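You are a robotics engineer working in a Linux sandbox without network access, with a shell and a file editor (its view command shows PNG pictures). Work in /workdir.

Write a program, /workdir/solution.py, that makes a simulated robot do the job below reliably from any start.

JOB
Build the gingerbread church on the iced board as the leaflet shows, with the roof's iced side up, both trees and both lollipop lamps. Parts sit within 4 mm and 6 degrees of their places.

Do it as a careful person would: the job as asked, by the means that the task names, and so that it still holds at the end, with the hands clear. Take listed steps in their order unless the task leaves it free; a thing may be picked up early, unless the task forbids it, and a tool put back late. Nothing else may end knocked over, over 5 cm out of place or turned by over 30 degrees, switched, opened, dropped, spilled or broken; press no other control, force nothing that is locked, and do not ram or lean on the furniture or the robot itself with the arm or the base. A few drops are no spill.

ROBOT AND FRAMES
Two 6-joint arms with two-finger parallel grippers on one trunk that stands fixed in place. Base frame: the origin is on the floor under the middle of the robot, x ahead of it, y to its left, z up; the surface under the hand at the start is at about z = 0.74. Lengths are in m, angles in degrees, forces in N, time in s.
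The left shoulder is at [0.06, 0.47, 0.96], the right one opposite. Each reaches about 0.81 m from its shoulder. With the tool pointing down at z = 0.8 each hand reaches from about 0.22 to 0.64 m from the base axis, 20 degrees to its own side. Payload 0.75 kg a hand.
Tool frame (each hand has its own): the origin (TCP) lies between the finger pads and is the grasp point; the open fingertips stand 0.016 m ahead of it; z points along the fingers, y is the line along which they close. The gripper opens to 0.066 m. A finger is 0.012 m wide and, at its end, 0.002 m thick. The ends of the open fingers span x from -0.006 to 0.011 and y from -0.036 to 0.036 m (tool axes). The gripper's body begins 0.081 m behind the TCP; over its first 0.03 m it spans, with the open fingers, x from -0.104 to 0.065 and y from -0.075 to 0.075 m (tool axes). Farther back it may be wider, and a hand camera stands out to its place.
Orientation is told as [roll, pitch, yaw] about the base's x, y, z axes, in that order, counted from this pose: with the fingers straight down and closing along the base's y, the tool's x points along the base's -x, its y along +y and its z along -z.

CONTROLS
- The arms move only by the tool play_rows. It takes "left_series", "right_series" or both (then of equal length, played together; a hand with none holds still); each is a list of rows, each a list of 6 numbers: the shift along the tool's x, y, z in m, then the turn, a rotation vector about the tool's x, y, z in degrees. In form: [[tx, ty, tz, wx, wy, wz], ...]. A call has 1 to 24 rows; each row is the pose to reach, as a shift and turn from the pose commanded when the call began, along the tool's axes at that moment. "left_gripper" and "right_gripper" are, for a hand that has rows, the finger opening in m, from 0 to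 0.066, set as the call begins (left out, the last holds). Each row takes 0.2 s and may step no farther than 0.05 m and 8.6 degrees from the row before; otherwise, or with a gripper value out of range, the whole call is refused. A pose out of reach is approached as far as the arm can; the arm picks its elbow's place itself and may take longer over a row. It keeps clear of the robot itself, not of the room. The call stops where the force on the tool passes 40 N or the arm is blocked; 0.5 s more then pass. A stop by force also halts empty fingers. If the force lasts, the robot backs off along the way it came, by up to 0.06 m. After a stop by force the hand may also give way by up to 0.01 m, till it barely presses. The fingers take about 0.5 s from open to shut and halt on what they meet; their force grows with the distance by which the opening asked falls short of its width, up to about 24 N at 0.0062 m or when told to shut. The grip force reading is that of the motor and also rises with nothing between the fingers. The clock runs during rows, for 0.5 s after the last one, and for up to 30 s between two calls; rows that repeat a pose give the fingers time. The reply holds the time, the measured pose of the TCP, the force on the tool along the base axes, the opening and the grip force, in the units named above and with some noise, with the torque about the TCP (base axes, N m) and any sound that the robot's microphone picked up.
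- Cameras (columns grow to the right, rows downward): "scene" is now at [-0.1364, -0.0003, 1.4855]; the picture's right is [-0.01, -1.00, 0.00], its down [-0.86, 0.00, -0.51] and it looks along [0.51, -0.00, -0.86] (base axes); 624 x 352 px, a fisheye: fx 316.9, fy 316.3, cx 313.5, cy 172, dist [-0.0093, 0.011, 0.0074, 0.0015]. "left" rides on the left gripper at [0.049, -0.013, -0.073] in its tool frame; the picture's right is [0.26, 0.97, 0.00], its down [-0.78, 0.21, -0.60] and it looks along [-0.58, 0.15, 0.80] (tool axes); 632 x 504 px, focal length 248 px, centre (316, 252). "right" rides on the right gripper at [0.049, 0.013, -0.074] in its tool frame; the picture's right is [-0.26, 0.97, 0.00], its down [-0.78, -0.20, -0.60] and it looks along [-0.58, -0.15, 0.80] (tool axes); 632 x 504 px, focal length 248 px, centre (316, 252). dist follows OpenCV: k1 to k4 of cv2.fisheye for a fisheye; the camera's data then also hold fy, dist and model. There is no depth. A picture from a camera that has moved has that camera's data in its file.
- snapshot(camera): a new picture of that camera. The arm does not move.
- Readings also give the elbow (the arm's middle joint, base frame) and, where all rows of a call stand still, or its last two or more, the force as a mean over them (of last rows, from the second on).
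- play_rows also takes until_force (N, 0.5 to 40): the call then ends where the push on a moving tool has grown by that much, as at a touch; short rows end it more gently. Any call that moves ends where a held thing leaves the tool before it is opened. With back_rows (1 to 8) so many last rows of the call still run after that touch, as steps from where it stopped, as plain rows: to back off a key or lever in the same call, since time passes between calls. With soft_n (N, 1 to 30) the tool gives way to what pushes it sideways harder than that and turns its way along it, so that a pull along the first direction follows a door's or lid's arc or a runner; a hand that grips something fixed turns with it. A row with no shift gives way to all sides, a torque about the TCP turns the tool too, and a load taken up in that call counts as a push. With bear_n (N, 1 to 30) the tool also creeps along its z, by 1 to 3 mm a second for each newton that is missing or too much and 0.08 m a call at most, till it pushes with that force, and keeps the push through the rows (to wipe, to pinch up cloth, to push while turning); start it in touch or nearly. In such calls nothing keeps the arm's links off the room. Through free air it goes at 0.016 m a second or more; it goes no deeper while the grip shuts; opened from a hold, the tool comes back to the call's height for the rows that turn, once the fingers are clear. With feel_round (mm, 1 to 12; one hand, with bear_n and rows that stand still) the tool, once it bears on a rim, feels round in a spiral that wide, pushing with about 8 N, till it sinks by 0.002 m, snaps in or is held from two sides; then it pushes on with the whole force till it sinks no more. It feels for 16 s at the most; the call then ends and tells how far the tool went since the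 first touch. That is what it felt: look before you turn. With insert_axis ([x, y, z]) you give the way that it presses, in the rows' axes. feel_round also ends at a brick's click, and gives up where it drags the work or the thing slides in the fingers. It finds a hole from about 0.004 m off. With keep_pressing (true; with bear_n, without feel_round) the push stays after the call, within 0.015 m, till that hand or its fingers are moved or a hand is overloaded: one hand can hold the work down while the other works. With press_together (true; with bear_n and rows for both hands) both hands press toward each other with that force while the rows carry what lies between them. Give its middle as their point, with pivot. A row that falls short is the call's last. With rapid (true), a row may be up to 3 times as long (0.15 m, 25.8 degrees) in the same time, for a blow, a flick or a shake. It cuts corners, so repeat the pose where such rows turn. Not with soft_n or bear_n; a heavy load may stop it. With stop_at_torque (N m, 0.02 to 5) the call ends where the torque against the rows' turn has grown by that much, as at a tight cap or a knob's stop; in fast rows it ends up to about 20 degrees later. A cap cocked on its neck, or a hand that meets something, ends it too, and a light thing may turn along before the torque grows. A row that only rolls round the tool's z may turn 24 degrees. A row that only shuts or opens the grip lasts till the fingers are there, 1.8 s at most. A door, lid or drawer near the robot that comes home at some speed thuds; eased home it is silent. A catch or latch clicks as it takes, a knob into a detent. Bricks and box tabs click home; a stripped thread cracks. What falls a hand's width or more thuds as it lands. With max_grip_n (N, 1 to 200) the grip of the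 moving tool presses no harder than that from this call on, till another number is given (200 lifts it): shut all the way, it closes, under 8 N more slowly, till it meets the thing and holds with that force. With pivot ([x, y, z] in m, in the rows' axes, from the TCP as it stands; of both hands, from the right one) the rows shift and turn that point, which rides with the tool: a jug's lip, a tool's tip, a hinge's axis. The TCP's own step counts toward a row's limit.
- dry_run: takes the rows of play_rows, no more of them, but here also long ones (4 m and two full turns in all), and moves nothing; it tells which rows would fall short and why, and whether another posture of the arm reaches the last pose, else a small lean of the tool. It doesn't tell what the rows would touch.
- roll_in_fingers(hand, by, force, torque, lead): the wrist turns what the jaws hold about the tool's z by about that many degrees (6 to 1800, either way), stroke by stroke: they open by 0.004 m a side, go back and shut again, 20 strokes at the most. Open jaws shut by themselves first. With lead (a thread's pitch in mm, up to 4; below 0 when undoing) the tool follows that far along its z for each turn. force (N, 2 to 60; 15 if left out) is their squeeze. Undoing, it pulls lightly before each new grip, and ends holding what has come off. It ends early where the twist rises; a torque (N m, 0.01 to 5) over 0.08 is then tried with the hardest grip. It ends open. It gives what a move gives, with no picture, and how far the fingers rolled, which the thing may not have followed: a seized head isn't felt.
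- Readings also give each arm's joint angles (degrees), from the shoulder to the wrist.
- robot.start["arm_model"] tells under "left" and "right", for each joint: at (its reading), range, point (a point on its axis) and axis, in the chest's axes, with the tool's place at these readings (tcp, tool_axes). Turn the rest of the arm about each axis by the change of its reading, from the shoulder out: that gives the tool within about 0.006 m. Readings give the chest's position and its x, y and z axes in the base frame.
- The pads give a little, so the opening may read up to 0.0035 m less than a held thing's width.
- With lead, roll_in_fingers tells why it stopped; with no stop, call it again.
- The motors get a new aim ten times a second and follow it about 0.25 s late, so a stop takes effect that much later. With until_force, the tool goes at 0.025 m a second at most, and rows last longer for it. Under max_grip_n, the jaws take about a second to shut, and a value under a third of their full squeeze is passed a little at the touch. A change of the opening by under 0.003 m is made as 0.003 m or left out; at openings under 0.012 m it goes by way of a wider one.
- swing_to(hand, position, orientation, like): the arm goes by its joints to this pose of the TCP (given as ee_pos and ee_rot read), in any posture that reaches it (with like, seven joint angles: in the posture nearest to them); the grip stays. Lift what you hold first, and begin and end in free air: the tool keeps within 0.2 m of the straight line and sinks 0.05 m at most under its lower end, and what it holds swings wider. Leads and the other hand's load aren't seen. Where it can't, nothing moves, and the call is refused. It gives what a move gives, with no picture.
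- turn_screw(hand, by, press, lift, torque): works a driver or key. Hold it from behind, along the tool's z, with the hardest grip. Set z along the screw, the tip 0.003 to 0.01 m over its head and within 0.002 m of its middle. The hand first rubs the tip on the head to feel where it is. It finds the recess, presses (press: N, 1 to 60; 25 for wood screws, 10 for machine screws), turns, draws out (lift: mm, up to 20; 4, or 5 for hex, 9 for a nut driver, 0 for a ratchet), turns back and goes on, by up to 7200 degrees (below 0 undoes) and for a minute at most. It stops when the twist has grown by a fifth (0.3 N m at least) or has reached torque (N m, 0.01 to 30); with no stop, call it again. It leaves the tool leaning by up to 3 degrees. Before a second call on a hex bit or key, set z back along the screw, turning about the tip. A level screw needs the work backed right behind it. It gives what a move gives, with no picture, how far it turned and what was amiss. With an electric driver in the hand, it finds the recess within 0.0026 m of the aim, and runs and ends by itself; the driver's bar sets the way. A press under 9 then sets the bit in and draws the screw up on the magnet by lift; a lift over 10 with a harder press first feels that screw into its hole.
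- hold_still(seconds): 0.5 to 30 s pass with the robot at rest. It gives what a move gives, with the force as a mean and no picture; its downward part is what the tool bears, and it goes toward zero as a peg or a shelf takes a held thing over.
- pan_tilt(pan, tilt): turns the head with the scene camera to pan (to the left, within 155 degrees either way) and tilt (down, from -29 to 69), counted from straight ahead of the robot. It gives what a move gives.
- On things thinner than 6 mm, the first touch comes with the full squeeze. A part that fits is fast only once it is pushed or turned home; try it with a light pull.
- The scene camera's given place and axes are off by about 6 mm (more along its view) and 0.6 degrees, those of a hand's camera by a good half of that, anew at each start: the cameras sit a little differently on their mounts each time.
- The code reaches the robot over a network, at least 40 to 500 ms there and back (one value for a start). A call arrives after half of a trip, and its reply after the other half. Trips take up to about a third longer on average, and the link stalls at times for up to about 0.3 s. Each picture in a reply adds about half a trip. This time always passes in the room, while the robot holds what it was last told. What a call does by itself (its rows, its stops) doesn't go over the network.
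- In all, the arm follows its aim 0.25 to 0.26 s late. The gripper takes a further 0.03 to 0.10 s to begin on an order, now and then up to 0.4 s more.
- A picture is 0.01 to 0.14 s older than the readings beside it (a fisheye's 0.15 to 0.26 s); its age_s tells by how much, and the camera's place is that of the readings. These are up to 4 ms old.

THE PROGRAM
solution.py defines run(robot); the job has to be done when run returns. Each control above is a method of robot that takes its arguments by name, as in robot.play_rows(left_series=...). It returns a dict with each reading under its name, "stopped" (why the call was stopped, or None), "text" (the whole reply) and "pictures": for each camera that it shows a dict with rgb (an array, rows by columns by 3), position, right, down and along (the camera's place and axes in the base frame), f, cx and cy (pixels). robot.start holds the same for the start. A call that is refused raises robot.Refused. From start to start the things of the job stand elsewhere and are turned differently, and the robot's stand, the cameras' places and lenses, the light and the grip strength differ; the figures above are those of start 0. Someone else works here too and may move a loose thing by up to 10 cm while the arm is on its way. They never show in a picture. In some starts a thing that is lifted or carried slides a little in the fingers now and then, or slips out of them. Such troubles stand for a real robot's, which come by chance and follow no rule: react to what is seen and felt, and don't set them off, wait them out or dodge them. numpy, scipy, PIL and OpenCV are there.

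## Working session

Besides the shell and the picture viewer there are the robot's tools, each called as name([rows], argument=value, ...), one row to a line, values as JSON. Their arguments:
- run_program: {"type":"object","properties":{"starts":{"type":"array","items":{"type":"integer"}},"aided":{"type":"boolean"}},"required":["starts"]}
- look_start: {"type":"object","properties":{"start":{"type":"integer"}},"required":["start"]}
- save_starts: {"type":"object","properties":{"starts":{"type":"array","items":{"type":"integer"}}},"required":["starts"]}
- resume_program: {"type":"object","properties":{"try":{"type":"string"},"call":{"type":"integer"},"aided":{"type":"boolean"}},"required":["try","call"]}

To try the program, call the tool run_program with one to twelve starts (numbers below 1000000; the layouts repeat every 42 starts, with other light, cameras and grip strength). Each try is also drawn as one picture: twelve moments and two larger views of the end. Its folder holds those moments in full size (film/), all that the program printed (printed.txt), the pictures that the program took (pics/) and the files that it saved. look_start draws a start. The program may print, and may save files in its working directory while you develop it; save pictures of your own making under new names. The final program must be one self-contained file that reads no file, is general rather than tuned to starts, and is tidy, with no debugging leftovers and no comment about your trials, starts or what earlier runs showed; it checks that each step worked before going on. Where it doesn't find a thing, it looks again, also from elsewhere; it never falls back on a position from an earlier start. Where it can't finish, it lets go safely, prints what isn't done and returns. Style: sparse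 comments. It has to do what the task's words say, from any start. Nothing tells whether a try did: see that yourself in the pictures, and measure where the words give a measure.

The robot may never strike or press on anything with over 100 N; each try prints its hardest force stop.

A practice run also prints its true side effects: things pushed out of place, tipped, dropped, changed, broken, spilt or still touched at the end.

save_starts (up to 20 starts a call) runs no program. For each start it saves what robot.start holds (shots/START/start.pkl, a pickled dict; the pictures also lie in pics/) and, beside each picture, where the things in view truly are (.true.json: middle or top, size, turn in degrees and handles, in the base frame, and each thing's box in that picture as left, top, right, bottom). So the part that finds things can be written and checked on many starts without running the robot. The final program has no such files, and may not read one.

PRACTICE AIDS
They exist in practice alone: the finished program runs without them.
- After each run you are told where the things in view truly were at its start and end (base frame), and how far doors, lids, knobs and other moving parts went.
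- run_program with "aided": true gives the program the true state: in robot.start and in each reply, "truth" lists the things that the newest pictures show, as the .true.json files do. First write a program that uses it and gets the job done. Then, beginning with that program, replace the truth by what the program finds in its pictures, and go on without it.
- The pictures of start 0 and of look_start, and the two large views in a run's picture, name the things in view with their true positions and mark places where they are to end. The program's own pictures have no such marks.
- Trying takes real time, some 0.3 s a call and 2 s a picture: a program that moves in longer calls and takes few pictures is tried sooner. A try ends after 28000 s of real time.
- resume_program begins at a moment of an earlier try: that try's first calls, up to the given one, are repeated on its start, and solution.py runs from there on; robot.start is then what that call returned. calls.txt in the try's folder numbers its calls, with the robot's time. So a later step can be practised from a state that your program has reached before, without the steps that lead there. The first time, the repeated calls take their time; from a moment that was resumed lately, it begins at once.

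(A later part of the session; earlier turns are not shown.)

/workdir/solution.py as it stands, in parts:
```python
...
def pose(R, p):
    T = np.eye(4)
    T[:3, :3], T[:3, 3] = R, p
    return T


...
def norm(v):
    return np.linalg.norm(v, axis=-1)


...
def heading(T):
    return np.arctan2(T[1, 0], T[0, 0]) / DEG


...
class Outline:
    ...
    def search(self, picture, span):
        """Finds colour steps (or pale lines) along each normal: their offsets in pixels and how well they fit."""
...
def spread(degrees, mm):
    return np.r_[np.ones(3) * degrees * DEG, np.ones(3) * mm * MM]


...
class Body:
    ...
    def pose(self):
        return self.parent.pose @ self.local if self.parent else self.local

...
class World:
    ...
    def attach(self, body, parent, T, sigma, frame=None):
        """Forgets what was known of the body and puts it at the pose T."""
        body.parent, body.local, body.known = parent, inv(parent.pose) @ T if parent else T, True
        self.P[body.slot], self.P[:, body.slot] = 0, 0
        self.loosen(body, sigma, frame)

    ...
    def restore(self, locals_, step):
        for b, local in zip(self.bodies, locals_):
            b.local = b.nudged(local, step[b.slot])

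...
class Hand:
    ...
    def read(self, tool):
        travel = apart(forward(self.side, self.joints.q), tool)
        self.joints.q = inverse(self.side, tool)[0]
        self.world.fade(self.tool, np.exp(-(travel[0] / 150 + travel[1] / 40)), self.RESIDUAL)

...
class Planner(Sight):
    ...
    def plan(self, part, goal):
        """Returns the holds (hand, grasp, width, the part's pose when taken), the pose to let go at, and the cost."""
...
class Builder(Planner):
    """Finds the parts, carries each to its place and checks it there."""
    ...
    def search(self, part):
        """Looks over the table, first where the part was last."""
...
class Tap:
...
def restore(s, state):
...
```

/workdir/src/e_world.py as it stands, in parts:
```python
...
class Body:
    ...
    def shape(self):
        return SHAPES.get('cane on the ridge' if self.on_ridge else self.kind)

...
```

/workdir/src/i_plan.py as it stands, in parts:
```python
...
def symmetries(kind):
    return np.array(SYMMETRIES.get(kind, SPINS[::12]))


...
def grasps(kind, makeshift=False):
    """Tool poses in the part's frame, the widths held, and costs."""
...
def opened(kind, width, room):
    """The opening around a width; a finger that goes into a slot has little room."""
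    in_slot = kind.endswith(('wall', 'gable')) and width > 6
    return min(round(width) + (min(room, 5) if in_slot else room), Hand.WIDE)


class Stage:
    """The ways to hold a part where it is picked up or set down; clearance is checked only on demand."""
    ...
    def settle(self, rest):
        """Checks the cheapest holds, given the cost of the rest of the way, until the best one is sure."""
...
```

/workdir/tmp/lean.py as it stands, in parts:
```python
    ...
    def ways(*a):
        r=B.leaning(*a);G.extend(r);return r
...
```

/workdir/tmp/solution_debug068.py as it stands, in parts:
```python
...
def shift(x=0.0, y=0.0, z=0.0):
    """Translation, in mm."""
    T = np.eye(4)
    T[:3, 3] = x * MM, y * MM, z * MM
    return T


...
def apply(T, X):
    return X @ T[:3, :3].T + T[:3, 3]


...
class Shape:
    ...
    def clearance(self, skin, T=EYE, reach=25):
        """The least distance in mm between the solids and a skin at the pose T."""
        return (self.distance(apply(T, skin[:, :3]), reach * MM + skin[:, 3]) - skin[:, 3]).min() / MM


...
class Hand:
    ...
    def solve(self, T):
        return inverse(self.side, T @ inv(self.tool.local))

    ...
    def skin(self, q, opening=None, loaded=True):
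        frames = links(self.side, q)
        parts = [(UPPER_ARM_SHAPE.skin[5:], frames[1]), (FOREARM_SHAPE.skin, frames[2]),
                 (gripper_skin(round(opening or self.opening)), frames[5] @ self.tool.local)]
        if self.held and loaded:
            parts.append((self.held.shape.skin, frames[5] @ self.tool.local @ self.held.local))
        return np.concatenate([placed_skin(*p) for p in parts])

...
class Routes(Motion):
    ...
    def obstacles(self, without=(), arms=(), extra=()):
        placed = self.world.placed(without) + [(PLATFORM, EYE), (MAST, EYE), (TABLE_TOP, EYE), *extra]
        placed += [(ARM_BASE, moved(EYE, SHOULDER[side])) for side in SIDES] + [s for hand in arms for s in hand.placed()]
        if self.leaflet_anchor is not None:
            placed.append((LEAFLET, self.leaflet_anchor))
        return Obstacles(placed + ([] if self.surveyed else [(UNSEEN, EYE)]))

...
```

```bash
cd /workdir && sed -n '506,512p;572,676p' runs/078_start265/log.txt | cut -c1-230
```

```text
 525  1315  986 grip l 15 -> 14.8 0.0 N 
 526  1318  987 line l off [ -0.9  -0.9   0.2 mm  -0.3  -0.0  -0.2 deg] f [-8.9  7.2 -1.1]  
 527  1318  989 look r bo0:53/275 nawa4:48/60 ga5:72/59 ga6:70/46 ropa8:74/197 lotowa10:60/78 lotowa11:68/115 uptowa13:59/27 lo22:71/98 
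 528  1318  991 look l bo0:67/231 nawa3:59/32 nawa4:50/13 ga5:70/45 ropa7:64/247 ropa8:62/257 lotowa10:52/83 uptowa12:46/43 uptowa13:75/50 
 528  1318  991 placed 9 roof panel [ -1.2  -0.8   0.4 mm  -0.2  -0.1   0.0 deg] true-est -
 531  1332  995 checkpoint 531
 531  1332  995 ===== 10 cap
 591  1494 1146 line l off [ -0.0  -1.0   1.2 mm   0.1  -0.2  -0.2 deg] f [ 0.1 -0.2 -3.1]  
 592  1494 1151 look r bo0:43/22 nawa3:46/88 nawa4:67/13 ga5:64/36 ga6:51/93 ropa7:72/327 ropa8:57/62 lotowa10:52/58 uptowa12:59/39 uptowa13:55/12 ca19:51/73 (4.4s)
 593  1494 1153 look l bo0:64/129 ga6:77/34 ropa7:67/220 ropa8:64/237 caca9:65/130 lotowa10:77/20 uptowa13:58/36 ca19:70/130 lo22:74/15 
 593  1494 1153 placed 11 candy cane [ -0.1  -1.1   1.2 mm  -0.2   0.0  -0.0 deg] true-est -
 598  1514 1165 look l bo0:67/187 letr1:63/85 ga5:82/11 ga6:78/18 ropa7:65/276 ropa8:61/255 caca9:72/128 lotowa10:81/19 lotowa11:83/21 uptowa12:53/15 lotrha14:79/93 ca19:75/71 
 598  1514 1165 uncertainty 0.97 
 598  1514 1165 confirm candy cane True true-est - (8.0s)
 600  1521 1175 look l bo0:62/208 ga5:80/19 ga6:79/17 ropa7:70/280 ropa8:60/298 caca9:69/139 uptowa13:67/40 ca19:73/98 lo22:63/48 
 600  1521 1175 uncertainty 1.58 
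 602  1526 1182 look l bo0:67/271 ga5:75/19 ga6:77/22 ropa7:59/222 ropa8:72/336 caca9:67/130 lotowa10:67/37 lotowa11:69/36 uptowa12:75/34 uptowa13:53/39 ca19:72/182 lo22:77/63 
 602  1526 1182 uncertainty 0.90 
 602  1526 1182 confirm candy cane True true-est - (16.7s)
 604  1535 1198 look l bo0:69/211 ga5:82/13 ga6:74/34 ropa7:70/278 ropa8:62/314 caca9:65/139 lotowa10:81/55 lotowa11:78/21 uptowa12:56/43 uptowa13:55/37 ca19:70/200 lo22:65/40 
 605  1539 1199 grip l 28 -> 28.1 0.0 N 
 606  1541 1199 line l off [  0.6   0.5   0.2 mm   0.0  -0.0   0.1 deg] f [0.6 0.9 2.8]  
 607  1543 1200 line l off [ -1.0   2.0  -1.7 mm   0.2   0.2   0.1 deg] f [-2.9  4.5  0.3]  
 608  1546 1202 grip l 0 -> 10.4 17.7 N 
 608  1546 1202 take candy cane [ -1.2  -0.0   0.5 mm  -0.0  -0.0   0.0 deg] (7.1s)
 609  1548 1204 line l off [ -1.3   0.4  -0.9 mm   0.2   0.1   0.0 deg] f [ 0.6 -0.9 -3.9] part [  4.0  -2.4  13.1 mm  -0.5   0.6   0.2 deg] 
 610  1548 1206 look l bo0:67/127 ga6:79/32 ropa7:62/172 ropa8:64/148 caca9:73/81 uptowa13:58/44 ca19:59/93 
 612  1556 1214 look r bo0:50/176 nawa3:71/63 nawa4:45/56 ga5:59/17 ga6:64/71 ropa7:65/107 ropa8:70/333 caca9:65/107 lotowa10:55/23 lotowa11:73/20 uptowa13:53/28 ca19:58/102 
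 612  1556 1214 uncertainty 1.11 
 614  1561 1223 look r bo0:66/132 nawa3:71/39 nawa4:49/54 ga5:64/83 ga6:61/41 ropa7:60/22 ropa8:65/379 caca9:62/111 lotowa10:46/38 lotowa11:59/22 uptowa12:58/11 uptowa13:49/16 ca19:64/24 
 614  1561 1223 uncertainty 0.93 
 616  1566 1234 look r bo0:48/186 nawa3:60/58 nawa4:62/51 ga5:64/17 ga6:61/84 ropa7:26/162 ropa8:68/395 caca9:60/85 lotowa10:52/37 lotowa11:74/33 uptowa13:51/32 ca19:63/68 (5.2s)
 616  1566 1234 uncertainty 0.86 
 616  1566 1234 measure_held candy cane in hand [-11.0  -0.0  -5.6 mm 110.4   0.5 141.2 deg] true-est - (28.1s)
 617  1570 1235 line l off [  0.5   0.9  -0.1 mm  -0.1   0.0  -0.0 deg] f [-1.6 -0.3  2.2] part [  0.7   0.7   6.8 mm  -0.0  -0.0  -0.0 deg]
 618  1570 1241 look r bo0:45/187 nawa3:63/63 nawa4:66/53 ga5:74/13 ga6:62/90 ropa7:30/76 ropa8:66/390 caca9:68/91 lotowa10:60/37 lotowa11:78/32 uptowa13:55/32 ca19:63/65 (5.5s)
 619  1575 1242 line l off [ -0.3   0.6  -1.2 mm   0.0  -0.0  -0.0 deg] f [ 1.8 -1.   1.9] part [  0.9  -0.3   5.7 mm   0.0   0.1  -0.0 deg]
 620  1577 1243 sink part [  1.2  -0.3   2.2 mm   0.2  -0.1  -0.1 deg] step 6.3 f [0.  1.1 3. ] 
 621  1578 1244 sink part [  1.7  -0.2   1.8 mm   0.3  -0.3  -0.0 deg] step 1.3 f [ 1.7 -0.6  4. ] 
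 621  1578 1244 peck candy cane 4 CAUGHT (10.3s)
 622  1578 1249 look r bo0:49/190 nawa3:64/72 nawa4:65/50 ga5:73/12 ga6:60/83 ropa7:26/54 ropa8:66/345 caca9:57/92 lotowa10:57/34 lotowa11:73/33 uptowa13:54/30 ca19:63/62 (4.3s)
 623  1578 1252 look l bo0:66/126 ga6:76/39 ropa7:65/134 ropa8:61/173 caca9:56/80 uptowa13:55/31 ca19:56/93 
 626  1588 1267 look r bo0:59/90 nawa4:45/35 ga5:64/73 ropa8:64/284 caca9:60/62 lotowa10:55/59 lotowa11:76/32 uptowa12:41/15 uptowa13:50/39 ca19:58/102 
 626  1588 1267 uncertainty 1.05 
 628  1594 1276 look r bo0:60/204 ritr2:45/109 nawa3:67/35 nawa4:56/75 ga5:64/55 ga6:61/66 ropa7:70/32 ropa8:66/285 caca9:59/57 uptowa12:63/18 ca19:59/36 
 628  1594 1276 uncertainty 0.95 
 630  1598 1285 look r bo0:61/88 nawa3:71/24 nawa4:46/38 ga5:65/51 ga6:66/13 ropa7:48/19 ropa8:69/331 caca9:59/71 lotowa10:49/63 lotowa11:68/72 uptowa13:53/47 lotrha14:74/79 
 630  1598 1285 uncertainty 0.89 
 630  1598 1285 measure_held candy cane in hand [-11.2  -0.0  -7.1 mm 111.8   0.8 139.8 deg] true-est - (32.5s)
 631  1601 1287 line l off [ -1.1   0.7  -0.8 mm  -0.0   0.0  -0.0 deg] f [ 0.2 -0.8 -3.5] part [  2.5  -1.8  13.3 mm   0.2  -1.6  -0.8 deg] 
 632  1601 1289 look l bo0:68/133 ga6:78/38 ropa7:62/173 ropa8:66/160 caca9:69/79 uptowa13:57/45 ca19:60/94 
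 635  1609 1298 look r bo0:56/327 ritr2:56/304 nawa3:61/52 ga5:70/42 ga6:66/45 ropa7:68/110 ropa8:67/410 caca9:59/65 lotowa10:56/50 lotowa11:82/29 uptowa13:51/37 lotrha14:74/121 ca19:57/36 
 635  1609 1298 uncertainty 1.16 
 637  1617 1312 look r bo0:56/46 nawa3:51/88 ga5:57/22 ga6:66/54 ropa7:51/261 ropa8:32/157 caca9:33/90 lotowa10:66/25 uptowa12:46/26 ca19:48/32 (8.4s)
 640  1629 1325 look r bo0:49/67 nawa3:50/15 nawa4:69/18 ga5:68/50 ga6:45/70 ropa7:68/395 ropa8:71/203 caca9:56/94 lotowa10:54/76 lotowa11:79/30 uptowa12:55/39 ca19:53/66 (6.9s)
 640  1629 1325 uncertainty 2.27 
 640  1629 1325 measure_held candy cane in hand [-11.8  -0.1  -0.6 mm -112.4   2.3 -140.0 deg] true-est - (36.6s)
 641  1635 1327 line l off [  0.3   0.4  -0.0 mm   0.0  -0.1   0.1 deg] f [0.4 1.2 0.6] part [  0.5   0.2   6.8 mm   0.1   0.1   0.1 deg]
 642  1635 1333 look r bo0:48/64 nawa3:49/16 nawa4:71/16 ga5:76/45 ga6:45/63 ropa7:68/395 ropa8:47/106 caca9:57/101 lotowa10:57/74 lotowa11:82/23 uptowa12:56/39 ca19:53/54 (5.3s)
 643  1639 1334 line l off [  0.0   0.2   1.1 mm   0.0   0.1   0.1 deg] f [-0.5 -1.4  2.2] part [  0.2  -0.1   8.0 mm  -0.1   0.1   0.1 deg]
 644  1641 1335 sink part [ -0.6   1.8   1.2 mm   0.0  -0.3   0.2 deg] step 7.5 f [ 0.9 -1.1  4.1] 
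 645  1642 1336 sink part [ -0.6   1.8   1.0 mm   0.0  -0.3   0.2 deg] step 1.3 f [ 0.2 -1.3  4.1] 
 646  1643 1337 sink part [ -0.0   2.3   0.5 mm   0.1  -0.5   0.3 deg] step 1.2 f [ 1.9 -1.6  5.3] 
 646  1643 1337 peck candy cane 4 CAUGHT (11.5s)
 647  1643 1342 look r bo0:47/67 nawa3:51/15 nawa4:71/15 ga5:75/39 ga6:46/52 ropa7:67/315 ropa8:32/71 caca9:59/95 lotowa10:59/76 lotowa11:83/26 uptowa12:56/41 ca19:47/49 (4.8s)
 649  1648 1345 grip l 15.0 -> 15.2 0.4 N 
 650  1649 1345 grip l 21 -> 21.1 0.0 N 
 651  1652 1346 line l off [  0.2   0.6  -0.3 mm  -0.1   0.1  -0.0 deg] f [ 1.  -1.2 -3.4]  
 652  1652 1352 look r bo0:48/64 nawa3:48/17 nawa4:71/14 ga5:74/35 ga6:44/61 ropa7:69/322 ropa8:49/69 lotowa10:52/87 lotowa11:75/21 uptowa12:53/41 uptowa13:56/22 ca19:59/93 (5.8s)
 653  1652 1355 look l bo0:65/133 ga6:66/33 ropa7:66/196 ropa8:62/233 caca9:64/132 lotowa10:82/16 uptowa13:59/36 ca19:72/143 
 653  1652 1355 straighten candy cane [ -0.1  -0.7  -1.2 mm  -0.4  -0.1   0.0 deg] (189.7s)
 658  1674 1368 look l bo0:68/231 ga5:78/14 ga6:75/22 ropa7:58/207 ropa8:62/295 caca9:66/151 
 658  1674 1368 uncertainty 0.66 
 658  1674 1368 confirm candy cane True true-est - (8.2s)
 660  1680 1374 look l bo0:69/190 ga5:75/27 ropa7:48/81 ropa8:72/320 caca9:66/128 lotowa10:72/53 lotowa11:83/39 uptowa13:55/44 lotrha14:83/140 lotrha15:81/50 ca19:66/35 lo22:75/75 
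 660  1680 1374 uncertainty 1.57 
 662  1686 1380 look l bo0:55/183 ga5:77/14 ga6:71/16 ropa7:65/301 ropa8:47/195 caca9:71/108 lotowa10:58/15 lotowa11:83/32 uptowa12:49/16 uptowa13:48/13 ca19:69/153 
 662  1686 1380 uncertainty 0.85 
 662  1686 1380 confirm candy cane True true-est - (12.3s)
 665  1702 1400 look l bo0:70/202 ga5:76/17 ga6:72/32 ropa7:70/302 ropa8:61/311 caca9:69/141 lotowa10:80/57 lotowa11:79/22 uptowa12:54/38 uptowa13:58/37 ca19:73/199 lo22:65/41 
 666  1706 1400 grip l 28 -> 28.1 0.0 N 
 667  1708 1401 line l off [  0.3   0.7   1.2 mm   0.0   0.0   0.0 deg] f [ 0.5 -0.9  3. ]  
 668  1710 1401 line l off [ -0.5   0.1   0.4 mm   0.2   0.0  -0.0 deg] f [-0.3  1.7  2.2]  
 669  1713 1403 grip l 0 -> 10.4 17.8 N 
 669  1713 1403 take candy cane [  0.6   0.0   0.9 mm  -0.0   0.1   0.0 deg] (9.4s)
 670  1715 1404 line l off [ -0.1  -0.0   0.4 mm  -0.0   0.1  -0.1 deg] f [ 0.1 -0.6 -3.8] part [  5.1  -0.7  14.5 mm  -0.0   0.3   0.1 deg] 
 671  1715 1407 look l bo0:64/119 ga6:78/34 ropa7:64/178 ropa8:65/150 caca9:72/82 uptowa13:55/46 ca19:61/97 
 674  1724 1416 look r bo0:57/314 ritr2:43/105 nawa3:59/60 nawa4:46/83 ga5:71/54 ga6:68/84 ropa7:69/115 ropa8:69/397 caca9:63/77 lotowa10:57/58 lotowa11:74/49 uptowa13:52/35 lotrha14:74/79 ca19:58/89 (5.3s)
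 674  1724 1416 uncertainty 1.09 
 676  1730 1424 look r bo0:65/47 nawa3:49/105 nawa4:45/20 ga6:64/42 ropa7:74/126 ropa8:63/164 caca9:52/81 lotowa10:56/33 lotowa11:73/25 uptowa12:44/13 uptowa13:50/27 ca19:63/45 
 676  1730 1424 uncertainty 1.03 
 678  1734 1428 look r bo0:61/85 nawa3:54/81 nawa4:56/76 ga5:74/44 ga6:63/40 ropa7:39/224 ropa8:67/457 caca9:62/101 lotowa10:59/32 lotowa11:77/30 uptowa13:48/32 ca19:67/62 
 678  1734 1428 uncertainty 0.92 
 678  1734 1428 measure_held candy cane in hand [-10.9  -0.0  -4.9 mm 110.4  -0.1 141.2 deg] true-est - (21.3s)
 679  1738 1429 line l off [  0.5   0.6  -2.2 mm   0.3   0.4  -0.1 deg] f [-1.8  2.6  1. ] part [  1.0   0.5   4.7 mm  -0.4   0.3  -0.1 deg]
 680  1738 1431 look r bo0:60/82 nawa3:55/81 nawa4:55/77 ga5:80/38 ga6:66/27 ropa7:43/97 ropa8:67/427 caca9:65/45 lotowa10:60/33 lotowa11:76/32 uptowa13:48/33 ca19:62/54 
 681  1741 1432 sink part [  1.8   0.9   2.0 mm  -0.2   0.4   0.1 deg] step 5.9 f [-0.4 -2.   2.5] 
 682  1742 1433 sink part [  2.0   0.9   1.0 mm  -0.2   0.3   0.1 deg] step 1.3 f [ 3.9 -4.2  4.9] 
 683  1743 1434 sink part [  2.1   0.9   0.0 mm  -0.2   0.2   0.1 deg] step 1.2 f [ 1.6 -2.2  4.3] 
 683  1743 1434 peck candy cane 4 through (6.0s)
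 684  1743 1436 look r bo0:59/81 nawa3:53/77 nawa4:52/74 ga5:73/42 ga6:63/24 ropa7:44/97 ropa8:38/382 caca9:56/56 lotowa10:57/35 lotowa11:78/32 uptowa13:52/32 ca19:64/53 
 686  1747 1439 grip l 15.0 -> 15.2 0.3 N 
 687  1748 1439 grip l 21 -> 21.1 0.1 N 
 688  1751 1440 line l off [ -0.5   0.1   0.8 mm   0.2  -0.2  -0.2 deg] f [ 0.9  0.4 -2.8]  
 689  1751 1442 look r bo0:57/72 nawa3:50/80 nawa4:52/71 ga5:75/49 ga6:62/23 ropa7:33/117 ropa8:67/363 lotowa10:66/51 lotowa11:79/29 uptowa12:50/18 uptowa13:49/34 ca19:62/85 
 690  1751 1443 look l bo0:63/128 ga6:75/34 ropa7:64/187 ropa8:62/238 caca9:65/144 lotowa10:81/19 uptowa13:57/38 ca19:72/129 lo22:64/16 
 690  1751 1443 straighten candy cane [ -1.2  -0.7   0.4 mm  -0.3   0.2  -0.0 deg] (75.9s)
 694  1770 1452 look l bo0:57/198 ga6:77/20 ropa7:66/230 ropa8:47/277 caca9:71/127 
 694  1770 1452 uncertainty 0.67 
 694  1770 1452 confirm candy cane True true-est - (5.0s)
 694  1770 1452 checkpoint 694
 694  1770 1452 ===== 12 spire
```

```bash
cd /workdir && cat tmp/x_lamps.py | head -50; nproc; ls runs | tail -50 | tr '\n' ' '; grep -H "===== 14" runs/07[0-9]_start*/log.txt runs/06[0-9]_start*/log.txt | wc -l
```

```text
def clear_site(s):
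    for p in s.parts[-2:]:
        if p.known and p.middle[1] < 0.42 and abs(p.middle[0] - s.leaflet_anchor[0, 3] + 0.17) < 0.12:
            G, w, c = grasps('lollipop', True)
            st = s.picking(p, G, w, c, 40, s.obstacles([p]))
            b = st.settle(0)
            say('lamp', p.middle, b and (w[b[1]], st.costs[b]))
            if b and w[b[1]] != 17.8:
                try:
                    s.put_aside(p)
                except Failed:
                    s.tidy_up()
    raise SystemExit


Builder.draw_board_near = clear_site
2
068_start223 068_start228 068_start231 068_start238 068_start245 068_start246 068_start250 068_start251 069_start238 070_start238 071_start238 072_start238 073_start238 074_start238 075_start104 075_start149 075_start192 075_start238 075_start52 075_start80 075_start81 075_start96 076_start252 076_start253 076_start254 076_start255 076_start256 076_start257 076_start258 076_start259 076_start260 076_start261 076_start262 076_start263 077_start252 077_start257 077_start260 077_start263 078_start264 078_start265 078_start266 078_start267 078_start268 078_start269 078_start270 078_start271 078_start272 078_start273 078_start274 078_start275 60
```

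```bash
cd /workdir && cat > tmp/trees.py <<'EOF'
import sys, pickle, os, re, time, importlib.util, numpy as np
os.makedirs('tmp/w', exist_ok=True); root=os.getcwd(); os.chdir('tmp/w')
spec = importlib.util.spec_from_file_location('sol', root + '/solution.py'); S = importlib.util.module_from_spec(spec); spec.loader.exec_module(S)
class R:
    class Refused(Exception): pass
    def __getattr__(s, n): raise AttributeError(n)
def load(run, k):
    log = open(f'{root}/runs/{run}/log.txt').read()
    n = int(re.search(r'(\d+) +\d+ +\d+ ===== %d ' % k, log).group(1))
    state = pickle.load(open(f'{root}/runs/{run}/state%04d.pkl' % n, 'rb'))
    r = R(); r.start = {**state['start'], 'pictures': {c: {**p, 'rgb': np.zeros(p['rgb'], np.uint8)} for c, p in state['start']['pictures'].items()}}
    S.TAP = S.Tap(r); b = S.Builder(S.TAP); S.ALL_GOALS = list(b.goals); S.restore(b, state)
    return b
def trial(run, order):
    b = load(run, 14); out = []
    for k in order:
        g = b.goals[k]
        spare = [p for p in b.parts if p.kind == g.kind and p not in [x.part for x in b.goals]]
        spare.sort(key=lambda p: S.norm(p.middle - b.board.middle))
        holds, rel, cost = b.plan(spare[0], g)
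        out.append('%d:%.1f%s' % (k, cost, ' %s%s' % (holds[-1][0].side[0], holds[-1][1][:3,2].round(1)) if holds else ''))
        b.world.attach(spare[0], b.board, b.board.pose @ g.at, S.spread(0.1,0.1)); g.part = spare[0]
    print(run, (b.board.pose[:2,3]*1000).round(), round(S.heading(b.board.pose)), order, ' | '.join(out), flush=True)
if __name__ == '__main__':
    for run in sys.argv[2:]:
        trial(run, eval(sys.argv[1]))
EOF
export OMP_NUM_THREADS=1 OPENBLAS_NUM_THREADS=1
(timeout 100 python3 tmp/trees.py "[15,14,17,16]" 078_start272 &  timeout 100 python3 tmp/trees.py "[14,15,16,17]" 078_start272; wait); grep -H "draw_board_near" runs/0[67]*_start*/log.txt | awk -F'[][]' '{split($1,a,"/"); print a[2], $2, $3}' | awk '$5>-45 && $5<45' | awk '!s[$1]++' | cut -c1-80
```

```text
078_start272 [392. 112.] -4 [14, 15, 16, 17] 14:30.2 l[ 0.3 -0.  -1. ] | 15:inf | 16:2.1 r[ 0.7 -0.  -0.7] | 17:2.9 r[ 0.7  0.  -0.7]
078_start272 [392. 112.] -4 [15, 14, 17, 16] 15:inf | 14:38.6 l[-0.3 -0.  -1. ] | 17:2.6 r[ 0.7 -0.  -0.7] | 16:2.3 r[ 0.7  0.  -0.7]
062_start104 389.05 111.45 750.21  -4.5 (31.7s)
078_start272 391.42 111.79 750.26  -4.3 (17.2s)
```

```bash
cd /workdir && grep "===== 1[4-9]\|final 1[4-9]" -A1 runs/062_start104/log.txt | cut -c1-200 | head -20; cat > tmp/trees2.py <<'EOF'
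import sys; sys.path.insert(0,'tmp')
from trees import *
from numpy.linalg import inv
b = load('078_start272', 14)
g = b.goals[15]; kind=g.kind
part=[p for p in b.parts if p.kind==kind][0]
G,w,c=S.grasps(kind); obst=b.obstacles([part]); Sy=S.symmetries(kind)
print('anchor', b.leaflet_anchor[:3,3], 'front', S.apply(b.board.pose,b.board.shape.corners)[:,0].min(), 'trays', [t.pose[:2,3] for t in b.trays], [S.apply(t.pose,t.shape.corners)[:,:2].min(0) for t in b.trays], [S.apply(t.pose,t.shape.corners)[:,:2].max(0) for t in b.trays])
target=b.board.pose@g.target(); print(target[:3,3])
op=[S.opened(kind,x,S.ROOM_TO_LET_GO) for x in w]
st=S.Stage(b.hands,target@Sy,2*c,G,w,op,g.hover,obst,elbow=55)
rows=[]
for h in (0,1):
  for s in range(len(Sy)):
    for k in range(len(G)):
      if np.isfinite(st.options[h,s,k]):
        hand=b.hands[h]; qs,m=hand.solve(st.ways[:,s,k])
        gaps=[obst.clearance(hand.skin(q,op[k] if i<3 else w[k],loaded=False),reach=7) for i,q in enumerate(qs)]
        T=st.ways[0,s,k]
        rows.append((-min(gaps),h,s,((T[:3,3]-target[:3,3])*1000).round(),T[:3,2].round(2),T[:3,0].round(1),w[k],round(st.options[h,s,k],1),np.round(gaps,1),(qs[0][2]/S.DEG).round(),m.min().round()))
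rows.sort(key=lambda r:r[0])
for r in rows[:14]: print(r[1:])
for dx in (0,10,20,30):
  for dy in (0,15,30):
    b = load('078_start272', 14); b.board.local=S.shift(-dx,dy)@b.board.local
    g = b.goals[15]; part=[p for p in b.parts if p.kind==kind][0]
    st=S.Stage(b.hands,b.board.pose@g.target()@Sy,2*c,G,w,op,g.hover,b.obstacles([part]),elbow=55)
    best=st.settle(0); print(dx,dy,best and (best[0],round(st.costs[best],1),G[best[1]][:3,2].round(2)),flush=True)
EOF
export OMP_NUM_THREADS=1 OPENBLAS_NUM_THREADS=1; timeout 100 python3 tmp/trees2.py
```

```text
 624  1669 1946 ===== 14 lower tree half
 624  1669 1947 plan r [-8. -0. 48.] dir [ 0.26  0.   -0.97] release [  0.0   0.0   0.0 mm   0.0  -0.0  -0.0 deg] cost 9.5 
--
 664  1775 2072 ===== 15 lower tree half
 664  1775 2072 plan r [-14.  -0.  35.] dir [ 0.87  0.   -0.5 ] > l [15. -0. 48.] dir [-0.26  0.   -0.97] release [  0.0   0.0   0.0 mm   0.0  -0.0 180.0 deg] cost 16.2 
--
 719  1933 2242 ===== 16 upper tree half
 719  1933 2243 plan r [-1.  0. 63.] dir [ 0.71  0.   -0.71] release [  0.0   0.0  20.0 mm   0.0   0.0  -0.0 deg] cost 2.1 
--
 762  2042 2350 ===== 17 upper tree half
 762  2042 2351 plan r [-1. -0. 63.] dir [ 0.71  0.   -0.71] release [  0.0  -0.0  20.0 mm   0.0   0.0   0.0 deg] cost 2.6 
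--
 814  2177 2495 ===== 18 lollipop
 816  2181 2498 look l letr1:68/261 lotowa11:51/13 uptowa12:43/22 lo22:78/116 
--
1076  2954 3454 ===== 19 lollipop
1078  2958 3457 look l letr1:67/361 lo21:79/96 
--
1203  3362 3866 ===== 19 lollipop
1203  3362 3866 plan NONE 
anchor [0.52 0.34 0.75] front 0.24470480321291224 trays [array([0.5 , 0.34]), array([ 0.54, -0.06])] [array([0.25, 0.3 ]), array([ 0.26, -0.3 ])] [array([0.58, 0.57]), array([ 0.59, -0.03])]
[0.49 0.04 0.75]
(0, 1, array([ 4., -0., 58.]), array([ 0.26, -0.02, -0.97]), array([ 1. , -0.1,  0.3]), np.float64(6.0), np.float64(3.8), array([-1.5,  7. ,  7. ,  0.7,  5.7,  7. ]), np.float64(49.0), np.float64(10.0))
(1, 1, array([-1., -8., 17.]), array([ 0.05,  0.7 , -0.71]), array([-0.1, -0.7, -0.7]), np.float64(51.8), np.float64(10.7), array([-1.9,  7. ,  7. , -1.4,  3.1,  7. ]), np.float64(60.0), np.float64(6.0))
(1, 0, array([-1., -8., 17.]), array([ 0.05,  0.7 , -0.71]), array([-0.1, -0.7, -0.7]), np.float64(51.8), np.float64(10.7), array([-1.9,  7. ,  7. , -1.4,  3.1,  7. ]), np.float64(60.0), np.float64(6.0))
(0, 0, array([ 9., -1., 59.]), array([ 0.26, -0.02, -0.97]), array([-1. ,  0.1, -0.3]), np.float64(6.0), np.float64(4.8), array([-3.6,  7. ,  7. , -1.4,  3.5,  7. ]), np.float64(47.0), np.float64(9.0))
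(0, 0, array([-2.,  0., 50.]), array([ 0.26, -0.02, -0.97]), array([-1. ,  0.1, -0.3]), np.float64(6.0), np.float64(4.0), array([-5.3,  7. ,  7. , -2.8,  3.3,  7. ]), np.float64(52.0), np.float64(11.0))
(0, 1, array([-0.,  0., 47.]), array([ 0.26, -0.02, -0.97]), array([ 1. , -0.1,  0.3]), np.float64(6.0), np.float64(4.0), array([-7.9,  5.3,  7. , -5.5,  0.7,  7. ]), np.float64(51.0), np.float64(10.0))
(0, 0, array([ 5., -0., 49.]), array([ 0.26, -0.02, -0.97]), array([-1. ,  0.1, -0.3]), np.float64(6.0), np.float64(4.8), array([-8.5,  3.5,  7. , -6.3, -1.2,  7. ]), np.float64(49.0), np.float64(9.0))
(0, 0, array([-12.,   1.,  58.]), array([ 0.5 , -0.04, -0.87]), array([-0.9,  0.1, -0.5]), np.float64(6.0), np.float64(4.4), array([-8.6,  0.8,  7. , -6.1, -0.3,  7. ]), np.float64(70.0), np.float64(19.0))
(0, 1, array([ 6., -0., 49.]), array([ 0.26, -0.02, -0.97]), array([ 1. , -0.1,  0.3]), np.float64(6.0), np.float64(2.8), array([-8.7,  3.3,  7. , -6.5, -1.5,  7. ]), np.float64(48.0), np.float64(9.0))
(1, 0, array([ -1., -10.,  15.]), array([ 0.06,  0.86, -0.5 ]), array([-0. , -0.5, -0.9]), np.float64(51.8), np.float64(10.6), array([-9.1, -1.6, -3.3, -5.9,  1.4,  2.3]), np.float64(68.0), np.float64(5.0))
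(1, 1, array([ -1., -10.,  15.]), array([ 0.06,  0.86, -0.5 ]), array([-0. , -0.5, -0.9]), np.float64(51.8), np.float64(10.6), array([-9.1, -1.6, -3.3, -5.9,  1.4,  2.3]), np.float64(68.0), np.float64(5.0))
(0, 1, array([ 1., 12., 13.]), array([-0.05, -0.71, -0.71]), array([-0.1, -0.7,  0.7]), np.float64(51.8), np.float64(9.7), array([-9.4, -8.2, -8.6, -9.4, -9.4, -8.2]), np.float64(72.0), np.float64(11.0))
(0, 0, array([ 1., 12., 13.]), array([-0.05, -0.71, -0.71]), array([-0.1, -0.7,  0.7]), np.float64(51.8), np.float64(9.7), array([-9.4, -8.2, -8.6, -9.4, -9.4, -8.2]), np.float64(72.0), np.float64(11.0))
(0, 1, array([-0.,  0., 51.]), array([ 0.86, -0.07, -0.5 ]), array([ 0.5, -0. ,  0.9]), np.float64(6.0), np.float64(3.0), array([-9.2, -9.4, -6.4, -9.1, -8.3, -7.4]), np.float64(82.0), np.float64(15.0))
0 0 None
0 15 (np.int64(0), np.float64(2.6), array([ 0.26,  0.  , -0.97]))
0 30 (np.int64(0), np.float64(2.1), array([ 0.26,  0.  , -0.97]))
10 0 (np.int64(0), np.float64(4.0), array([-0.26,  0.  , -0.97]))
10 15 (np.int64(0), np.float64(2.4), array([-0.26,  0.  , -0.97]))
10 30 (np.int64(0), np.float64(1.9), array([ 0.26,  0.  , -0.97]))
20 0 (np.int64(0), np.float64(2.6), array([ 0.26,  0.  , -0.97]))
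20 15 (np.int64(0), np.float64(2.0), array([ 0.26,  0.  , -0.97]))
20 30 (np.int64(0), np.float64(1.8), array([ 0.26,  0.  , -0.97]))
30 0 (np.int64(0), np.float64(2.1), array([ 0.26,  0.  , -0.97]))
30 15 (np.int64(0), np.float64(1.9), array([ 0.26,  0.  , -0.97]))
30 30 (np.int64(0), np.float64(1.7), array([ 0.26,  0.  , -0.97]))
```

```bash
cd /workdir && for s in 264 265 266 267 268 269 270 271 272 273 274 275; do echo "== $s"; sed -n '/===== 11/,/===== 13/p' runs/078_start$s/log.txt | awk '/===== 12/{if(!f){f=1}} {print}' | grep -E "plan .*180|measure_held candy|peck candy|placed 11|take candy|straighten candy|lose" -B1 | grep -E "plan .*180|measure_held candy|peck candy|sink|placed 11|take candy|straighten candy|lose" | cut -c1-150 | sed -e 's/true-est.*//' -e 's/release.*//' | awk '{$2="";$3="";print}'; grep -A1 "take candy" runs/078_start$s/log.txt | grep " part " | sed -e 's/.*part/   pickup at/' | cut -c1-60; done 2>&1 | cut -c1-120 | head -190
```

```text
== 264
635   plan l [-7. -0. 8.] dir [ 0.87 0. -0.5 ]
641   take candy cane [ 1.4 -0.0 1.4 mm 0.0 0.2 -0.0 deg] (6.2s)
642   plan l [-7. -0. 6.] dir [ 0.86 0. -0.5 ]
648   measure_held candy cane in hand [ -6.2 -0.1 6.8 mm -0.0 119.6 0.3 deg]
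652   sink part [ 1.4 1.5 1.3 mm -0.0 -0.5 0.2 deg] step 1.3 f [-2.3 1.3 4.7]
652   peck candy cane 4 CAUGHT (8.4s)
659   measure_held candy cane in hand [ -6.4 -0.5 3.5 mm 0.9 119.4 0.2 deg]
665   placed 11 candy cane [ -0.2 -0.2 -1.5 mm -0.0 0.1 -0.0 deg]
== 265
567   plan l [-9. 0. 5.] dir [ 0.97 -0. -0.26]
573   take candy cane [ 0.5 0.0 0.2 mm 0.0 -0.1 -0.0 deg] (6.1s)
574   plan l [-9. 0. 5.] dir [ 0.97 -0. -0.26]
582   measure_held candy cane in hand [ -8.1 -0.1 2.2 mm 0.2 103.5 -0.7 deg]
586   sink part [ 1.9 0.5 -0.3 mm 0.0 0.3 0.3 deg] step 1.3 f [ 3.7 -3.8 4.2]
586   peck candy cane 4 through (5.8s)
593   placed 11 candy cane [ -0.1 -1.1 1.2 mm -0.2 0.0 -0.0 deg]
608   take candy cane [ -1.2 -0.0 0.5 mm -0.0 -0.0 0.0 deg] (7.1s)
616   measure_held candy cane in hand [-11.0 -0.0 -5.6 mm 110.4 0.5 141.2 deg]
621   sink part [ 1.7 -0.2 1.8 mm 0.3 -0.3 -0.0 deg] step 1.3 f [ 1.7 -0.6 4. ]
621   peck candy cane 4 CAUGHT (10.3s)
630   measure_held candy cane in hand [-11.2 -0.0 -7.1 mm 111.8 0.8 139.8 deg]
640   measure_held candy cane in hand [-11.8 -0.1 -0.6 mm -112.4 2.3 -140.0 deg]
646   sink part [ -0.0 2.3 0.5 mm 0.1 -0.5 0.3 deg] step 1.2 f [ 1.9 -1.6 5.3]
646   peck candy cane 4 CAUGHT (11.5s)
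653   straighten candy cane [ -0.1 -0.7 -1.2 mm -0.4 -0.1 0.0 deg] (189.7s)
669   take candy cane [ 0.6 0.0 0.9 mm -0.0 0.1 0.0 deg] (9.4s)
678   measure_held candy cane in hand [-10.9 -0.0 -4.9 mm 110.4 -0.1 141.2 deg]
683   sink part [ 2.1 0.9 0.0 mm -0.2 0.2 0.1 deg] step 1.2 f [ 1.6 -2.2 4.3]
683   peck candy cane 4 through (6.0s)
690   straighten candy cane [ -1.2 -0.7 0.4 mm -0.3 0.2 -0.0 deg] (75.9s)
   pickup at [  4.0  -2.4  13.1 mm  -0.5   0.6   0.2 deg] 
   pickup at [  5.1  -0.7  14.5 mm  -0.0   0.3   0.1 deg] 
== 266
585   plan l [-7. 0. 8.] dir [ 0.87 -0. -0.5 ]
591   take candy cane [ -0.0 0.0 -0.6 mm -0.0 0.0 0.0 deg] (6.1s)
592   plan l [-8. 0. 8.] dir [ 0.87 -0. -0.5 ]
600   measure_held candy cane in hand [ -7.1 0.2 5.3 mm 0.2 120.3 0.3 deg]
605   sink part [ 1.8 -0.1 0.3 mm 0.0 -0.0 0.0 deg] step 1.3 f [ 0.7 -1.6 3.3]
605   peck candy cane 4 through (6.4s)
612   placed 11 candy cane [ -0.0 -0.8 4.4 mm 0.1 0.0 -0.0 deg]
627   take candy cane [ 0.6 -0.0 0.7 mm -0.0 0.1 -0.0 deg] (8.4s)
634   measure_held candy cane in hand [-12.8 0.2 -2.2 mm -127.5 -0.8 -126.4 deg]
638   sink part [ -0.8 -0.0 -0.0 mm -0.1 0.1 0.1 deg] step 1.3 f [1.4 1.5 3.1]
638   peck candy cane 4 through (4.7s)
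645   straighten candy cane [ -0.3 0.2 -0.9 mm 0.0 0.1 -0.0 deg] (88.1s)
   pickup at [  5.8   1.0  14.2 mm   0.1   0.2  -0.2 deg] 
== 267
541   take candy cane [ 0.5 0.0 0.7 mm 0.0 0.0 0.0 deg] (7.2s)
547   measure_held candy cane in hand [ -9.8 2.6 3.3 mm 13.8 104.2 -11.1 deg]
550   sink part [ 0.3 0.3 -0.5 mm 0.1 -0.4 -0.5 deg] step 6.7 f [ 1.5 -1.9 2.4]
550   peck candy cane 4 through (5.7s)
557   placed 11 candy cane [ -0.5 -0.5 2.3 mm -0.2 -0.3 -0.0 deg]
== 268
524   take candy cane [ 0.4 0.0 1.3 mm 0.0 0.2 -0.0 deg] (6.9s)
530   measure_held candy cane in hand [ -8.8 -0.1 9.1 mm -0.2 120.2 -0.4 deg]
535   sink part [ -0.2 1.1 0.1 mm 0.0 0.1 0.2 deg] step 6.1 f [ 0.3 -0.9 2.8]
535   peck candy cane 4 through (7.2s)
542   placed 11 candy cane [ -0.7 0.2 -2.9 mm -0.1 0.1 -0.0 deg]
619   take candy cane [ -1.3 -0.0 2.2 mm 0.0 -0.1 -0.0 deg] (10.5s)
628   measure_held candy cane in hand [-26.1 0.0 20.6 mm -1.2 90.6 -0.4 deg]
632   sink part [ -0.6 0.2 -0.2 mm -0.0 -0.2 0.0 deg] step 6.8 f [ 1.5 -0.4 2.4]
632   peck candy cane 4 through (7.6s)
643   measure_held candy cane in hand [-11.4 -0.5 18.6 mm 0.6 90.6 -0.7 deg]
653   measure_held candy cane in hand [-11.1 -0.1 16.1 mm 0.4 89.6 0.2 deg]
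657   sink part [ -1.4 -0.1 0.9 mm 0.1 0.6 -0.1 deg] step 1.3 f [1.3 0.5 6. ]
657   peck candy cane 4 CAUGHT (6.2s)
664   straighten candy cane [ -1.1 0.4 12.3 mm -0.2 0.7 -0.0 deg] (182.1s)
676   take candy cane [ 2.5 0.0 0.9 mm -0.0 0.4 0.0 deg] (9.7s)
684   measure_held candy cane in hand [ -1.6 0.4 9.9 mm -1.0 151.5 0.1 deg]
688   sink part [ -1.3 0.2 2.3 mm 0.0 0.3 -0.0 deg] step 7.2 f [-0.1 -0.2 4.5]
688   peck candy cane 4 CAUGHT (6.1s)
696   measure_held candy cane in hand [ -1.2 0.4 8.9 mm -1.0 152.0 -0.1 deg]
702   placed 11 candy cane [ -0.7 0.2 -0.3 mm 0.2 -0.0 0.0 deg]
   pickup at [ -2.8   0.7  13.2 mm  -0.1   0.5   0.0 deg] 
== 269
511   take candy cane [ 0.8 0.0 0.3 mm 0.0 0.2 0.0 deg] (8.4s)
524   measure_held candy cane in hand [-12.3 2.3 -8.9 mm 10.8 91.3 -13.9 deg]
531   measure_held candy cane in hand [-11.6 2.7 -8.5 mm 11.1 90.2 -12.6 deg]
534   sink part [ -0.4 0.8 -0.3 mm 0.1 0.2 0.4 deg] step 7.3 f [-0.1 -0.1 3.4]
534   peck candy cane 4 through (5.3s)
541   placed 11 candy cane [ -0.1 -0.1 -0.3 mm -0.3 -0.0 -0.0 deg]
558   take candy cane [ -0.7 0.0 0.4 mm 0.0 -0.0 -0.0 deg] (8.1s)
565   measure_held candy cane in hand [-12.8 0.1 0.3 mm 128.1 0.9 124.7 deg]
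569   sink part [ 1.0 0.2 0.2 mm 0.1 -0.0 -0.4 deg] step 1.3 f [-1.3 0.9 4.7]
569   peck candy cane 4 through (8.1s)
579   measure_held candy cane in hand [-12.7 0.2 2.1 mm 129.5 1.5 122.6 deg]
585   straighten candy cane [ -0.6 -0.5 -1.4 mm -0.7 -0.1 -0.0 deg] (120.5s)
602   take candy cane [ -1.1 -0.0 0.9 mm 0.0 -0.1 0.0 deg] (9.3s)
612   measure_held candy cane in hand [-22.7 0.8 -4.7 mm -125.7 -3.1 -125.7 deg]
616   sink part [ -0.3 -0.6 -0.5 mm -0.4 -0.1 -0.0 deg] step 1.3 f [0.3 1.2 1.5]
616   peck candy cane 4 through (6.1s)
623   straighten candy cane [ 0.0 -0.5 2.3 mm -0.1 -0.0 0.0 deg] (100.8s)
   pickup at [-13.1  -0.4  13.4 mm   0.1   0.2   0.3 deg] 
   pickup at [  2.3   0.0  13.4 mm   0.4   0.0  -0.5 deg] 
== 270
574   take candy cane [ 0.3 -0.0 1.2 mm 0.0 -0.1 -0.0 deg] (6.2s)
582   measure_held candy cane in hand [-12.0 -3.1 2.3 mm -12.7 87.9 11.3 deg]
585   sink part [ -1.0 0.4 -0.6 mm -0.0 0.1 0.0 deg] step 7.1 f [ 1. -1.2 1.8]
585   peck candy cane 4 through (5.0s)
592   placed 11 candy cane [ -0.5 -0.1 0.7 mm -0.4 0.1 0.0 deg]
== 271
519   take candy cane [ 0.0 -0.0 0.1 mm -0.0 0.0 -0.0 deg] (7.1s)
525   measure_held candy cane in hand [-12.1 7.0 3.3 mm 22.7 86.8 -24.0 deg]
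529   sink part [ 1.4 0.3 -0.2 mm -0.0 -0.1 0.1 deg] step 7.1 f [ 0.1 -0.7 2.5]
529   peck candy cane 4 through (5.8s)
536   placed 11 candy cane [ -0.4 -0.2 0.8 mm -0.5 -0.1 -0.0 deg]
== 272
486   plan l [-7. 0. 8.] dir [ 0.87 -0. -0.5 ]
492   take candy cane [ 0.6 -0.0 1.4 mm -0.0 0.1 0.0 deg] (5.4s)
493   plan l [-6. 0. 6.] dir [ 0.87 -0. -0.5 ]
498   measure_held candy cane in hand [ -6.0 -0.2 6.1 mm 0.1 119.9 -0.2 deg]
502   sink part [ 1.1 0.2 2.0 mm -0.0 -0.1 0.3 deg] step 6.9 f [ 0. -1.2 4.2]
502   peck candy cane 4 CAUGHT (5.9s)
508   measure_held candy cane in hand [ -5.6 -0.3 6.3 mm 0.1 119.8 -0.2 deg]
517   measure_held candy cane in hand [ -6.0 -0.2 6.4 mm -0.4 119.6 -0.4 deg]
521   sink part [ 1.7 -0.4 2.2 mm 0.0 -0.5 0.2 deg] step 7.1 f [-0.3 -0.8 3.7]
521   peck candy cane 4 CAUGHT (7.5s)
529   measure_held candy cane in hand [ -5.5 -0.2 6.3 mm -0.5 119.7 -0.4 deg]
535   placed 11 candy cane [ -0.8 -0.6 1.7 mm -0.2 -0.2 0.0 deg]
== 273
599   plan l [-9. 0. 9.] dir [ 0.87 -0. -0.5 ]
605   take candy cane [ -0.2 0.0 1.2 mm 0.0 0.0 -0.0 deg] (6.7s)
606   plan l [-8. 0. 8.] dir [ 0.87 -0. -0.5 ]
618   measure_held candy cane in hand [ -8.5 -0.2 7.9 mm 0.2 119.7 -0.6 deg]
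624   sink part [ 0.5 -0.4 0.7 mm -0.2 -0.0 0.3 deg] step 6.6 f [ 0.9 -0.1 3. ]
624   peck candy cane 4 through (9.3s)
631   placed 11 candy cane [ -0.7 -0.6 0.2 mm -0.6 -0.1 -0.0 deg]
== 274
495   plan l [-7. 0. 8.] dir [ 0.87 -0. -0.5 ]
501   take candy cane [ -0.7 -0.0 2.0 mm -0.0 0.2 0.0 deg] (6.3s)
502   plan l [-5. 0. 7.] dir [ 0.86 -0. -0.5 ]
507   measure_held candy cane in hand [ -5.9 -0.0 5.9 mm 0.2 119.8 -0.2 deg]
513   sink part [ 1.9 -0.2 0.9 mm 0.1 -0.1 -0.0 deg] step 1.2 f [-2.9 3.1 3.9]
513   peck candy cane 4 CAUGHT (8.4s)
520   placed 11 candy cane [ -0.5 0.3 2.2 mm 0.4 -0.3 0.0 deg]
== 275
503   plan l [-12. 0. 3.] dir [ 1. -0. -0.]
509   take candy cane [ -0.3 0.0 0.5 mm 0.0 0.0 -0.0 deg] (6.2s)
516   measure_held candy cane in hand [-11.0 0.0 6.1 mm -0.8 93.4 -1.0 deg]
521   sink part [ 0.9 -0.1 -0.2 mm 0.0 -0.1 0.1 deg] step 1.3 f [-0.5 -0.5 3.3]
521   peck candy cane 4 through (7.1s)
528   placed 11 candy cane [ 0.3 -0.0 0.4 mm -0.3 0.0 0.0 deg]
537   straighten candy cane [ -0.5 -0.3 2.7 mm -0.2 -0.1 0.1 deg] (19.6s)
```

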